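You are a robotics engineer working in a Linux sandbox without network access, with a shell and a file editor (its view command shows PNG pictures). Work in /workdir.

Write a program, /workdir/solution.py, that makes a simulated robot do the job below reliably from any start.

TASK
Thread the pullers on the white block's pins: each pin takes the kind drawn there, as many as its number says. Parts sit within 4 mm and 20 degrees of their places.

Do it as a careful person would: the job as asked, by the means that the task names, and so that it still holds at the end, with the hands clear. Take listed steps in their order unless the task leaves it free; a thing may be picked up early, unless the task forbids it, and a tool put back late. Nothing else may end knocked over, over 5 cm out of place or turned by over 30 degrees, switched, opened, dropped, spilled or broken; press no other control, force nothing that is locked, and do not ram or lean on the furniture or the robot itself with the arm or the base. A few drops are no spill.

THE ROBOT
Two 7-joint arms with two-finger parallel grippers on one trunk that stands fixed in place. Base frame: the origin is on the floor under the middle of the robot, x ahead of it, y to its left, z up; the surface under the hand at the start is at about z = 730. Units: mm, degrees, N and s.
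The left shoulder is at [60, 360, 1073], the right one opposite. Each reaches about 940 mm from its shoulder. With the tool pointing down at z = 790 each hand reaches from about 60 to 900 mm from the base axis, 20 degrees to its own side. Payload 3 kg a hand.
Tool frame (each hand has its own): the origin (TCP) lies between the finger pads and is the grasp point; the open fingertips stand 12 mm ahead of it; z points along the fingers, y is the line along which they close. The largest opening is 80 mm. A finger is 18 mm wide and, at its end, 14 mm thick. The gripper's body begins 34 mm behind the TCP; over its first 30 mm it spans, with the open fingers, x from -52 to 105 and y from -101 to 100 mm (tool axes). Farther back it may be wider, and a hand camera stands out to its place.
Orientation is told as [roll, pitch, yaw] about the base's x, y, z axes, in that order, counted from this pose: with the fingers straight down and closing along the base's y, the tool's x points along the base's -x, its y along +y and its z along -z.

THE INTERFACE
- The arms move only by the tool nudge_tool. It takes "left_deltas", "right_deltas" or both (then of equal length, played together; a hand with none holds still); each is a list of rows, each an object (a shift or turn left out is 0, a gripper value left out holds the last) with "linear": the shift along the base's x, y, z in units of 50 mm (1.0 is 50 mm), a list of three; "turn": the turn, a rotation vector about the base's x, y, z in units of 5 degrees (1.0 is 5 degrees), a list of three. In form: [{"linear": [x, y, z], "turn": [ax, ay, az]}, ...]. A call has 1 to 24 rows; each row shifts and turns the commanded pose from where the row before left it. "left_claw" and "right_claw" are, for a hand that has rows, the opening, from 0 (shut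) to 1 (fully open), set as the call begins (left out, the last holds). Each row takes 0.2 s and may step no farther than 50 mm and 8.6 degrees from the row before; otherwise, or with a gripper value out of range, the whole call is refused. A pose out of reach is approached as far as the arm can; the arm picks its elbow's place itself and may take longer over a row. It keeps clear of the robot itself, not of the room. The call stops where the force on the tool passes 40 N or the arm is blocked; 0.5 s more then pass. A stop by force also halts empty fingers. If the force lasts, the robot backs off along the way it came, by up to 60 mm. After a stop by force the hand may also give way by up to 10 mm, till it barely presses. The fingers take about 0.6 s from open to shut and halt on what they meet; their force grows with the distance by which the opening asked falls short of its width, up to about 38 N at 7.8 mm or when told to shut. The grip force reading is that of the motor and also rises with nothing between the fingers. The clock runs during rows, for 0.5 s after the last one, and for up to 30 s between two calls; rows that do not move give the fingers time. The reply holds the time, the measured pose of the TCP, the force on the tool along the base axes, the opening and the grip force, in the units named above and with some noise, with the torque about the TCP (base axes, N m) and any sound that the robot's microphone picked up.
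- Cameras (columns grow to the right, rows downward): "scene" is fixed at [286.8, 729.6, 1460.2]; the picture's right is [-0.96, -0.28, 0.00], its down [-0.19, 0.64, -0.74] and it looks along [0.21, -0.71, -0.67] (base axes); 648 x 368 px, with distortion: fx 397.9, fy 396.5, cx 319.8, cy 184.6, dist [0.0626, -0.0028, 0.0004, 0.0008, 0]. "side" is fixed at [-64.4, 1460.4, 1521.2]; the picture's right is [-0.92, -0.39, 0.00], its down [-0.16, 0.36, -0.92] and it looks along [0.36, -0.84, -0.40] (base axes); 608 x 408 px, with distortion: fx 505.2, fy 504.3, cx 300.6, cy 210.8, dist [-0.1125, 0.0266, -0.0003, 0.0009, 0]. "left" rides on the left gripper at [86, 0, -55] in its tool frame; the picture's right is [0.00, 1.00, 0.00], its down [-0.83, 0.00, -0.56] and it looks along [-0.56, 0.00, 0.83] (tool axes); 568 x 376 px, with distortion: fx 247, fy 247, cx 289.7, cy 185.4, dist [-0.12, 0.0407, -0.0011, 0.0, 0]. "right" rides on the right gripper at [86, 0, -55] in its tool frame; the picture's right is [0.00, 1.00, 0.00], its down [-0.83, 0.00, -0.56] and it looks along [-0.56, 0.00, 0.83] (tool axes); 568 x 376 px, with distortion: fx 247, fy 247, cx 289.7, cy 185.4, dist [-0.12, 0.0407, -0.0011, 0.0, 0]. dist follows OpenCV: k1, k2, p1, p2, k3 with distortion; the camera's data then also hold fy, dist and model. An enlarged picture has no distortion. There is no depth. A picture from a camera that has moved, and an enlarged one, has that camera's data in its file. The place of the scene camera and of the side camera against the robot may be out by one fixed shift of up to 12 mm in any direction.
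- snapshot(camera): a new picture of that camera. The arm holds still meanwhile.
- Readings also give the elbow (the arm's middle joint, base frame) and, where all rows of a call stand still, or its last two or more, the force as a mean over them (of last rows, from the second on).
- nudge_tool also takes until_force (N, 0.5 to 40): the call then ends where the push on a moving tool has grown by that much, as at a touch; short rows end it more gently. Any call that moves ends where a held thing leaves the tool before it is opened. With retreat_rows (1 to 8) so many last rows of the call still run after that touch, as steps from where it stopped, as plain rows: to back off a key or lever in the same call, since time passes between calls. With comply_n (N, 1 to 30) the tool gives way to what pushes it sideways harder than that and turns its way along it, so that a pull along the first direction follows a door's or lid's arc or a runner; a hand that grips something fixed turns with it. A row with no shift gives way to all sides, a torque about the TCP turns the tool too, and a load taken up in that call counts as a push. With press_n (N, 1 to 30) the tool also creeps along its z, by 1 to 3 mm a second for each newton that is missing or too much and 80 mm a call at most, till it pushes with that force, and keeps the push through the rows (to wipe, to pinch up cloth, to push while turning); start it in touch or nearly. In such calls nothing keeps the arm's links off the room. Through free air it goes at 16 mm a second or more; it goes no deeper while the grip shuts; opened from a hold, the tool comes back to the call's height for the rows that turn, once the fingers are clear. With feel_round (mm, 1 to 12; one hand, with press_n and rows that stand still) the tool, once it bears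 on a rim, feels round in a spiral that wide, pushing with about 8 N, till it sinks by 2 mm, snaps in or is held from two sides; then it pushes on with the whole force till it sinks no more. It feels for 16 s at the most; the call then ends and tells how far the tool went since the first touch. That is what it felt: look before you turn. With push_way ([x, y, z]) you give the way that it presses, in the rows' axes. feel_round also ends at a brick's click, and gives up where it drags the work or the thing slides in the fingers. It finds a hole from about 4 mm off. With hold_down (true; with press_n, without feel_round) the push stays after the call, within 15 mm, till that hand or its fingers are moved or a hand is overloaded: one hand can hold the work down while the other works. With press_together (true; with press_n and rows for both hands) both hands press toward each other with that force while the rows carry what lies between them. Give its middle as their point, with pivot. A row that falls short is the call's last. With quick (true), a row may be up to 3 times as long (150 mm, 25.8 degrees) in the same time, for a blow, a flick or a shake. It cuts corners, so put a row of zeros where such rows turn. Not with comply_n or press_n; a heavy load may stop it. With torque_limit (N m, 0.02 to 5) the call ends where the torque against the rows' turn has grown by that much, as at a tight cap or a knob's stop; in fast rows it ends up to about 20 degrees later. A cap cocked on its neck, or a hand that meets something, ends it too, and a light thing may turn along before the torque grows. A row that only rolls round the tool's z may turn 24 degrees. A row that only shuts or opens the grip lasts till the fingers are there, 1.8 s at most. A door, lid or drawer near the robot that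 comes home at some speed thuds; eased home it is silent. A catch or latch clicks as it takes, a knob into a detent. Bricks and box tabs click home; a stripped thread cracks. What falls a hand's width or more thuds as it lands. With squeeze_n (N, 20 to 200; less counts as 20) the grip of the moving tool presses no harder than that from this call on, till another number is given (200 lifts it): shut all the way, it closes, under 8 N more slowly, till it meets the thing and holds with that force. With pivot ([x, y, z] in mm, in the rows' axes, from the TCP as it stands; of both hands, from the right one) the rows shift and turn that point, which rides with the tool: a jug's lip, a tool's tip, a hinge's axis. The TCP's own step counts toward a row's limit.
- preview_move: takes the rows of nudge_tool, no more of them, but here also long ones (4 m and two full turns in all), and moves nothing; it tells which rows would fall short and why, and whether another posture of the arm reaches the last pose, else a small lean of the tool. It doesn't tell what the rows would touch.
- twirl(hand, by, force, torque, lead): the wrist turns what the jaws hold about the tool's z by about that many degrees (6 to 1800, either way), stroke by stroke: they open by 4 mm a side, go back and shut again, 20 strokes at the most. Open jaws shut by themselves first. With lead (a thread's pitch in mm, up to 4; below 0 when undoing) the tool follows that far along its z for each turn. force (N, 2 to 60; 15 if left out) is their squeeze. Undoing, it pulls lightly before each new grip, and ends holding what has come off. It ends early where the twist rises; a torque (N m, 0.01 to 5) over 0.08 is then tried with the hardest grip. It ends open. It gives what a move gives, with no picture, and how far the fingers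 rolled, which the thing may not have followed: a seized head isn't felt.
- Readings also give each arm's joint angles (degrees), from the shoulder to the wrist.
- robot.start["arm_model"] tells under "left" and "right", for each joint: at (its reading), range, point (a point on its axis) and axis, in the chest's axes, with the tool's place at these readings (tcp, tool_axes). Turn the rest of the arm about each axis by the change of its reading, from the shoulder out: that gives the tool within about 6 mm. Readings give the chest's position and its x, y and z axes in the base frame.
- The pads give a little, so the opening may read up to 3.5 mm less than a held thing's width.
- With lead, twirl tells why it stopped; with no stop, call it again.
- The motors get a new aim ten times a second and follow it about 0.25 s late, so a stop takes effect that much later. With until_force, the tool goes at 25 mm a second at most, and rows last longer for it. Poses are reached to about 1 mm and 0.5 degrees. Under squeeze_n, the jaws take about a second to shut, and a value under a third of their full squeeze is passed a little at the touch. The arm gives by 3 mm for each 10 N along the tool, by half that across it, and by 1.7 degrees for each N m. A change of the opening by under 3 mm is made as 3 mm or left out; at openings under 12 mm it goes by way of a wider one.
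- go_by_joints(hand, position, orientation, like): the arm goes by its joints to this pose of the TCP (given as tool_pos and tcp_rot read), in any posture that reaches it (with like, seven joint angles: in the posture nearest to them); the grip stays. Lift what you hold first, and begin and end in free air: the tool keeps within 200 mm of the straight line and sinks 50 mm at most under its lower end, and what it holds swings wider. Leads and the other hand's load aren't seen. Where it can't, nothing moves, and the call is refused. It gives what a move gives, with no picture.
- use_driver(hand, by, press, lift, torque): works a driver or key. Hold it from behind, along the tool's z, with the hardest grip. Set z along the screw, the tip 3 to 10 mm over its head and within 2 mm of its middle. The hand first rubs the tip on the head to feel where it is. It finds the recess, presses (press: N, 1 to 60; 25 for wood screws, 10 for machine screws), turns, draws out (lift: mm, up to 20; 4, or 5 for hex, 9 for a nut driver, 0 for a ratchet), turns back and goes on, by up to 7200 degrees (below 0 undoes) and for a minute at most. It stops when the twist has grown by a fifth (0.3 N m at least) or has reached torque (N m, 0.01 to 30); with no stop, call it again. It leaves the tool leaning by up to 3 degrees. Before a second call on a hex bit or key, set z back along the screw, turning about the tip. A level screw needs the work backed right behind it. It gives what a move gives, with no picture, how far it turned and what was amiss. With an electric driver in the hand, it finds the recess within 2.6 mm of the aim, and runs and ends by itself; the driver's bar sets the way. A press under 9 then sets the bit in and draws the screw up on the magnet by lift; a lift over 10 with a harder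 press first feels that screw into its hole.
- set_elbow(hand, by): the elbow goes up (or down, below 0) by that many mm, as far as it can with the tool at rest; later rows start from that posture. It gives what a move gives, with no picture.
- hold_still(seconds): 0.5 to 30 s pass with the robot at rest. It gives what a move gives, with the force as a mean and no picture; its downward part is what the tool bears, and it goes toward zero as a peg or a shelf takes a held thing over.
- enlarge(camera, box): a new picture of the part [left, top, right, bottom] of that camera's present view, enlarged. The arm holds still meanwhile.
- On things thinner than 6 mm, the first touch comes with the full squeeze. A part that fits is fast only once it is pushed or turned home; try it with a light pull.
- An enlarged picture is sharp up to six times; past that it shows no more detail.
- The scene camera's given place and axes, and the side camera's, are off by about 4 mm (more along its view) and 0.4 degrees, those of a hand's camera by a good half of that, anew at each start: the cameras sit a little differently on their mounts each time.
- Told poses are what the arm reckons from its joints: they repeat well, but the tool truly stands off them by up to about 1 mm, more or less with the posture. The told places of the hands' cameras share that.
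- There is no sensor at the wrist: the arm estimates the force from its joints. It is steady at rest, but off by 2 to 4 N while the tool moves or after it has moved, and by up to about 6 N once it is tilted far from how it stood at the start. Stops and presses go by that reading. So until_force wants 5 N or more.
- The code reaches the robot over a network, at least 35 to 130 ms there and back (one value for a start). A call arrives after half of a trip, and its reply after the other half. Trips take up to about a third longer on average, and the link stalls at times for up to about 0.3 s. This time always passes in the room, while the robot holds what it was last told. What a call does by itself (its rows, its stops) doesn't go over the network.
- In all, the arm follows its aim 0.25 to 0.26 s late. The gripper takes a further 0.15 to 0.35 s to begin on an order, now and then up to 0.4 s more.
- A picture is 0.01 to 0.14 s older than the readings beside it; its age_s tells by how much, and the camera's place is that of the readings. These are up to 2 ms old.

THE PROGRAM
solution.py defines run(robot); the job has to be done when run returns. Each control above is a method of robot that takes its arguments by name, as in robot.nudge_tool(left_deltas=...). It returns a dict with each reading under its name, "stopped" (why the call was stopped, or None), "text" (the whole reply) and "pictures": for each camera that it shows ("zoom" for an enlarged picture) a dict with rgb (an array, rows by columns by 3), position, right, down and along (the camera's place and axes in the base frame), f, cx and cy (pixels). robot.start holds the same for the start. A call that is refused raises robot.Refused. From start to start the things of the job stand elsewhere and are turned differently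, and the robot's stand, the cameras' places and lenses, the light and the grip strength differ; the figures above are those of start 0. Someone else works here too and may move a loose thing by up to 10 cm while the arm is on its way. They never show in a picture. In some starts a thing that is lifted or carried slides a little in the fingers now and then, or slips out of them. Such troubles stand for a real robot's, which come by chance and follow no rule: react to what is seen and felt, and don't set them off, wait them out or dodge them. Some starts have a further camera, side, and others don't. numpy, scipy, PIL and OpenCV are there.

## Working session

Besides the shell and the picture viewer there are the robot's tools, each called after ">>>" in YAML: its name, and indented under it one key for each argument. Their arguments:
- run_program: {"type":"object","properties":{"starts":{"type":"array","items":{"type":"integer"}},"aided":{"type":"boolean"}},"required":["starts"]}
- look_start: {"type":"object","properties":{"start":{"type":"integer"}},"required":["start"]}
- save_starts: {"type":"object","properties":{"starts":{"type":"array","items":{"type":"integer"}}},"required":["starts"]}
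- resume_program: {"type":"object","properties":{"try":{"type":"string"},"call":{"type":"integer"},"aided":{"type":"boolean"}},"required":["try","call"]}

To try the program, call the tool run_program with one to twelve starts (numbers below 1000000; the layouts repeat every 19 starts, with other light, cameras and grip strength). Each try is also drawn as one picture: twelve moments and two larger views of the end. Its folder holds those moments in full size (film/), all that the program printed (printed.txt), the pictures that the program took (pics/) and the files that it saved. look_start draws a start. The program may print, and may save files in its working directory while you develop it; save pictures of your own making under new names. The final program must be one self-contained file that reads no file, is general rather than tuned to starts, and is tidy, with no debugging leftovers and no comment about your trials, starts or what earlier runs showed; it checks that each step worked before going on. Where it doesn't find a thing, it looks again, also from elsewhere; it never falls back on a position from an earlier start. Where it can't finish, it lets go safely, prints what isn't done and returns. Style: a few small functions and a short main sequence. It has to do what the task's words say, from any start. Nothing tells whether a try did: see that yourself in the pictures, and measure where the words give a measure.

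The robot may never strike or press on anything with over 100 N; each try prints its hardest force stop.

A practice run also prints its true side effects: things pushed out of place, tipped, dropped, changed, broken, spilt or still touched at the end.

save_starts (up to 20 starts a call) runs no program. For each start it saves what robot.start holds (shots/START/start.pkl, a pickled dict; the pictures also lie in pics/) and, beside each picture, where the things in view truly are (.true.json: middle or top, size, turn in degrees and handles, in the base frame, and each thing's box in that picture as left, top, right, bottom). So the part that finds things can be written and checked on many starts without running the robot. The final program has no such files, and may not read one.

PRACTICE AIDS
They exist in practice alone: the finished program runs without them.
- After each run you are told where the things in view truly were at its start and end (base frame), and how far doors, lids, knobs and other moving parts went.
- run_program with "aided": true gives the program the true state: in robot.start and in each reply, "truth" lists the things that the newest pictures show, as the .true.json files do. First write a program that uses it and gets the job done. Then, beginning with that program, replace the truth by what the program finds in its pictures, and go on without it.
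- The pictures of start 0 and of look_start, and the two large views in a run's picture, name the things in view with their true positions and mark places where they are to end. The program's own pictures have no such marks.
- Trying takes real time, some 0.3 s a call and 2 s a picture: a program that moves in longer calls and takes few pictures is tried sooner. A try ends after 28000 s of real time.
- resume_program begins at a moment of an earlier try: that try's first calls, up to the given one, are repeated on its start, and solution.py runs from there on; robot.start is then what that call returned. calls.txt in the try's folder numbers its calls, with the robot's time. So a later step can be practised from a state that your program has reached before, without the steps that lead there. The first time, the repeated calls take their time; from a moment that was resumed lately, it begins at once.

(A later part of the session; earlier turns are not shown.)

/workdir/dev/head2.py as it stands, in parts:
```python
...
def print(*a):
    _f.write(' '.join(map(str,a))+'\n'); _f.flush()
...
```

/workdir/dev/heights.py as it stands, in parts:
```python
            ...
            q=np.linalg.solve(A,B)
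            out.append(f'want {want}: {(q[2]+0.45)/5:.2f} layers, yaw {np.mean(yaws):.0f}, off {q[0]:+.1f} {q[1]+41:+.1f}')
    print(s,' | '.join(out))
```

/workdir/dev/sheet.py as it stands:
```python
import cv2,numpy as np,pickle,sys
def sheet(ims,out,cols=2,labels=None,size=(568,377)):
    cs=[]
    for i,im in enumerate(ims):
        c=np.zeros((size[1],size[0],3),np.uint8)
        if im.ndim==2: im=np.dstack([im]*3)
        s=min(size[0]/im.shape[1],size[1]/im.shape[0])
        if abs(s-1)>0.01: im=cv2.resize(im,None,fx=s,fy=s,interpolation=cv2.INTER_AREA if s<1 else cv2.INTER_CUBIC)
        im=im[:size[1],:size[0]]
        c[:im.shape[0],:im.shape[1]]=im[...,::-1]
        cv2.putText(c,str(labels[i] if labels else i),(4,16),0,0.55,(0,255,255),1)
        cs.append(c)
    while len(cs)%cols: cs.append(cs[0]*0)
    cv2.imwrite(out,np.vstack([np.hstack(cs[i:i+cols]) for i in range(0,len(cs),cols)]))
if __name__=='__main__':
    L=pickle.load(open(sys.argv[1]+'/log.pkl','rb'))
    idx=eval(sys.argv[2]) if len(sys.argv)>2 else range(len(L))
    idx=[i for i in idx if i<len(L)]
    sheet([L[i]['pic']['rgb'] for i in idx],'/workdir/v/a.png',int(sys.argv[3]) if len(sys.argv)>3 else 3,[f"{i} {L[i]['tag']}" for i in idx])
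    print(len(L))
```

View /workdir/v/a.png

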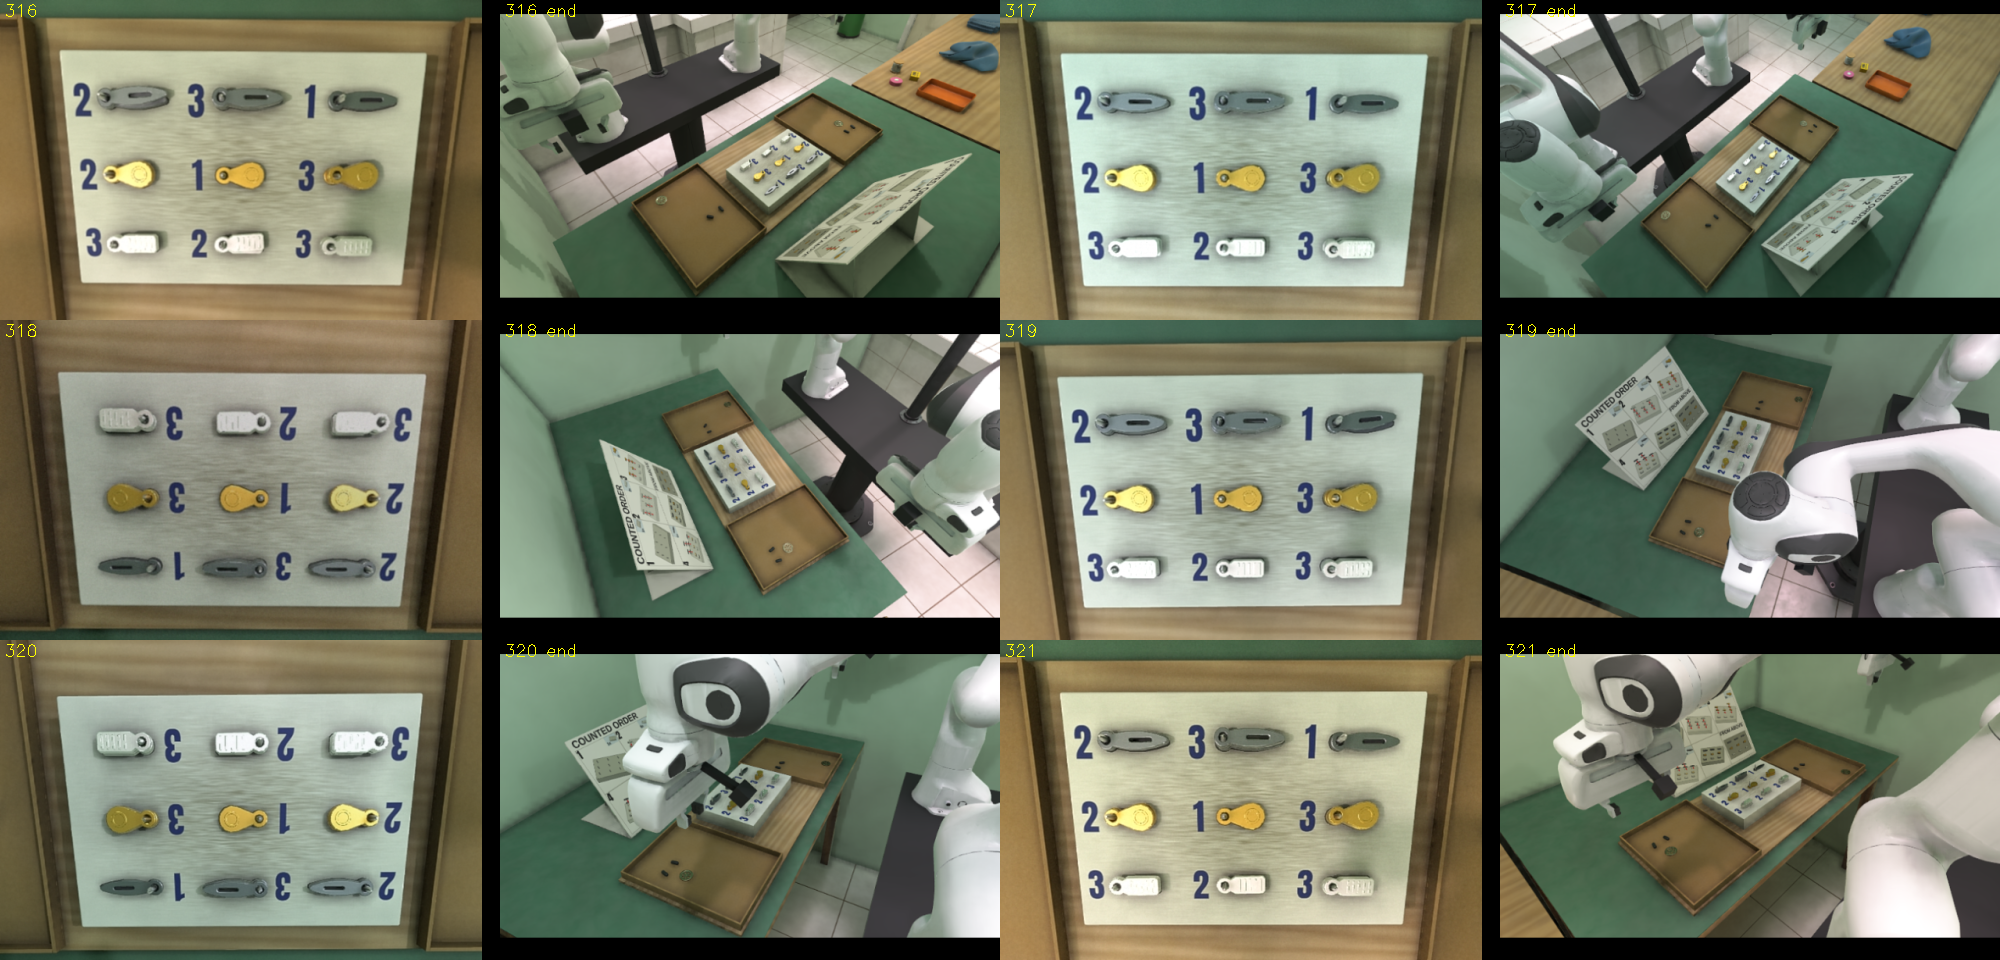

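View /workdir/v/b.png

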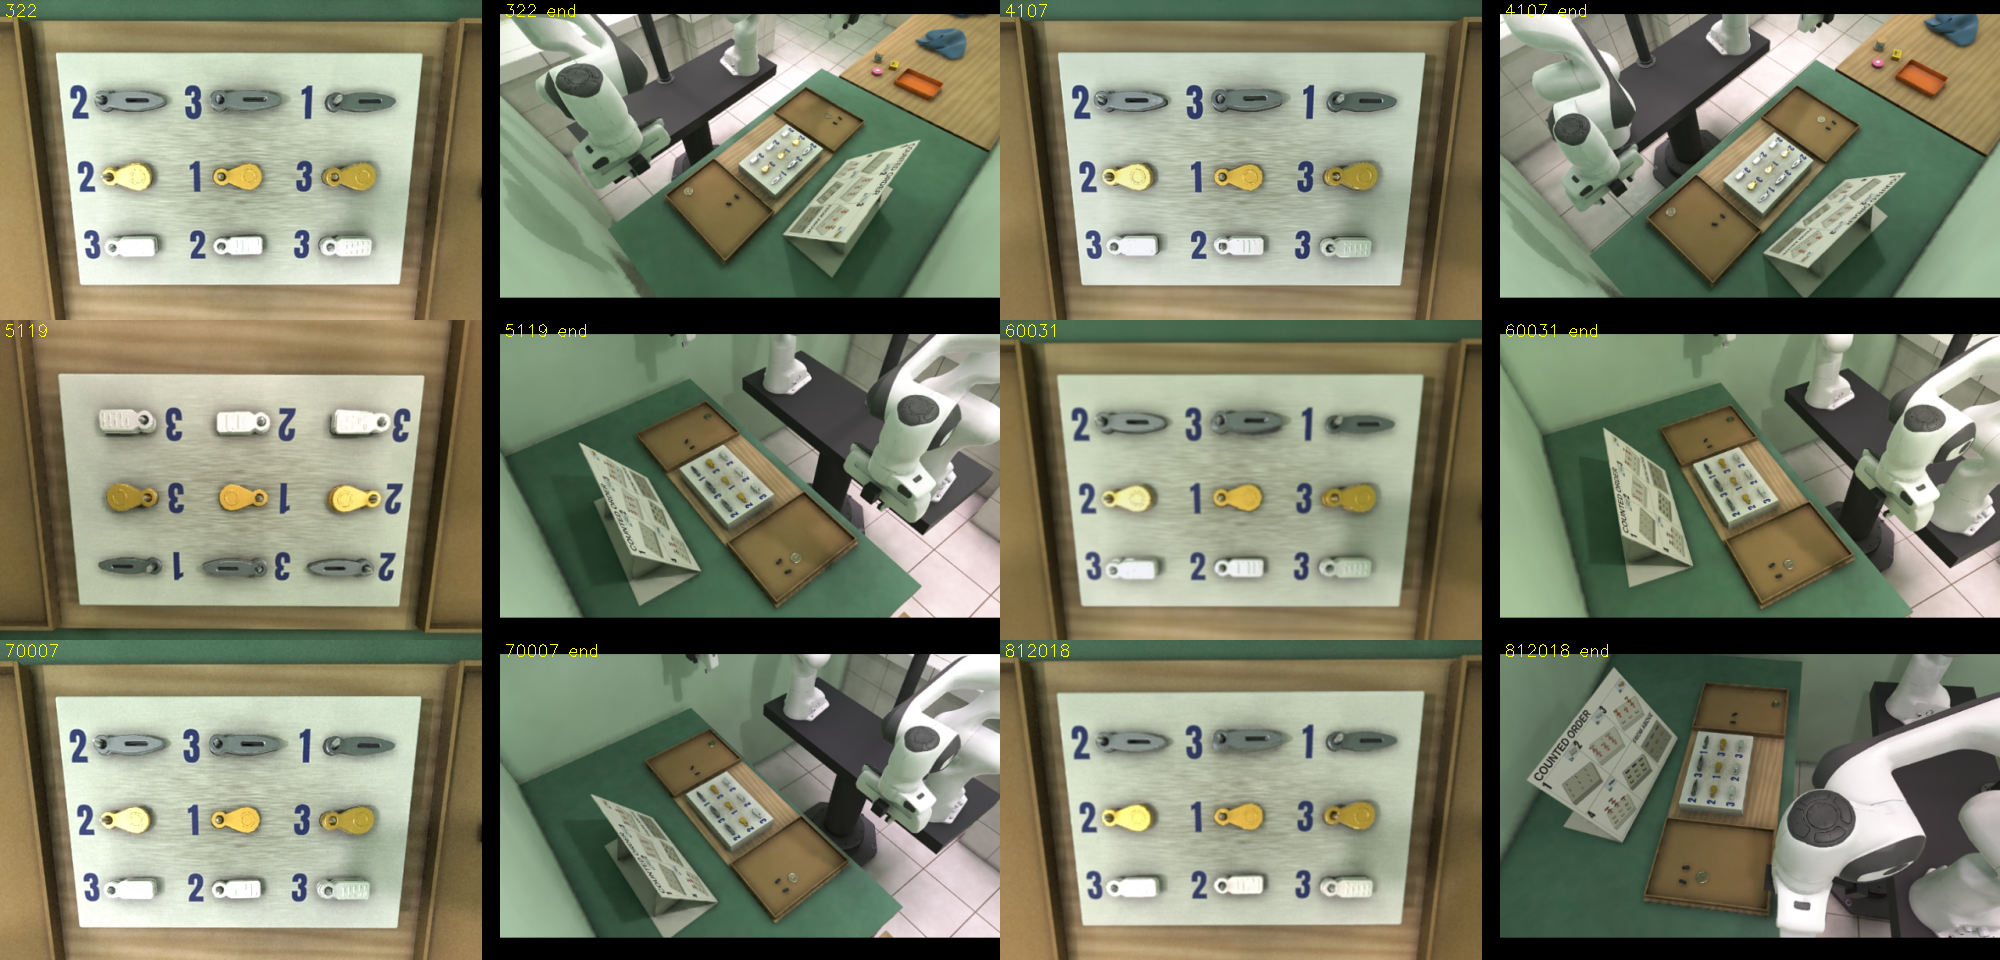

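```bash
cd /workdir && sed -i "s/out.append(f'want {want}: {(q\[2\]+0.45)\/5:.2f} layers,/us=[(t-o)\/np.linalg.norm(t-o) for o,t in rays]; ang=max(np.degrees(np.arccos(min(1,a@c))) for a in us for c in us)\n            out.append(f'want {want}: {(q[2]+0.45)\/5:.2f} layers (rays {ang:.0f} deg apart),/" dev/heights.py && OMP_NUM_THREADS=1 python3 dev/heights.py 22 | sed 's/, yaw[^|]*//g' ; python3 - <<'E'
import sys,glob,cv2
sys.path[:0]=['/workdir/dev']
from sheet import sheet
num=lambda x:int(x.split('/')[-1].split('_')[0])
rows=[]
for f in sorted(glob.glob('/workdir/runs/02[12]_start*')):
    s=f.split('start')[-1]
    P=sorted([x for x in glob.glob(f+'/pics/*.png') if '/000_' not in x],key=num)
    wide=[i for i,x in enumerate(P) if 'zoom' not in x][12:-1]
    for i in wide:
        rows.append([(cv2.imread(P[j])[...,::-1].copy(),f'{s} #{num(P[j])}') for j in (i-4,i-3,i-2,i-1,i+2,i+3)])
for k,name in ((0,'a'),(7,'b')):
    R=sum(rows[k:k+7],[])
    sheet([r[0] for r in R],f'/workdir/v/{name}.png',6,[r[1] for r in R],size=(330,220))
print(len(rows))
E
```

```text
316 want 2: 1.84 layers (rays 11 deg apart)| want 3: 3.04 layers (rays 21 deg apart)| want 1: 0.37 layers (rays 4 deg apart)
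317 want 2: 2.60 layers (rays 11 deg apart)| want 3: 2.98 layers (rays 18 deg apart)| want 1: 0.77 layers (rays 16 deg apart)
318 want 2: 2.55 layers (rays 11 deg apart)| want 3: 3.04 layers (rays 28 deg apart)| want 1: 1.06 layers (rays 13 deg apart)
319 want 2: 2.32 layers (rays 12 deg apart)| want 3: 3.17 layers (rays 24 deg apart)| want 1: 1.40 layers (rays 2 deg apart)
320 want 2: 2.27 layers (rays 11 deg apart)| want 3: 3.25 layers (rays 21 deg apart)| want 1: 1.26 layers (rays 3 deg apart)
321 want 2: 2.23 layers (rays 12 deg apart)| want 3: 3.08 layers (rays 23 deg apart)| want 1: 0.81 layers (rays 9 deg apart)
322 want 2: 2.43 layers (rays 11 deg apart)| want 3: 3.14 layers (rays 24 deg apart)| want 1: 2.67 layers (rays 2 deg apart)
4107 want 2: 2.42 layers (rays 11 deg apart)| want 3: 3.11 layers (rays 24 deg apart)| want 1: 1.49 layers (rays 9 deg apart)
5119 want 2: 2.07 layers (rays 11 deg apart)| want 3: 3.00 layers (rays 28 deg apart)| want 1: 1.17 layers (rays 21 deg apart)
60031 want 2: 2.57 layers (rays 11 deg apart)| want 3: 3.46 layers (rays 17 deg apart)| want 1: 1.03 layers (rays 11 deg apart)
70007 want 2: 2.64 layers (rays 11 deg apart)| want 3: 3.06 layers (rays 23 deg apart)| want 1: 1.12 layers (rays 9 deg apart)
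812018 want 2: 2.52 layers (rays 11 deg apart)| want 3: 3.19 layers (rays 21 deg apart)| want 1: 0.96 layers (rays 4 deg apart)
14
```

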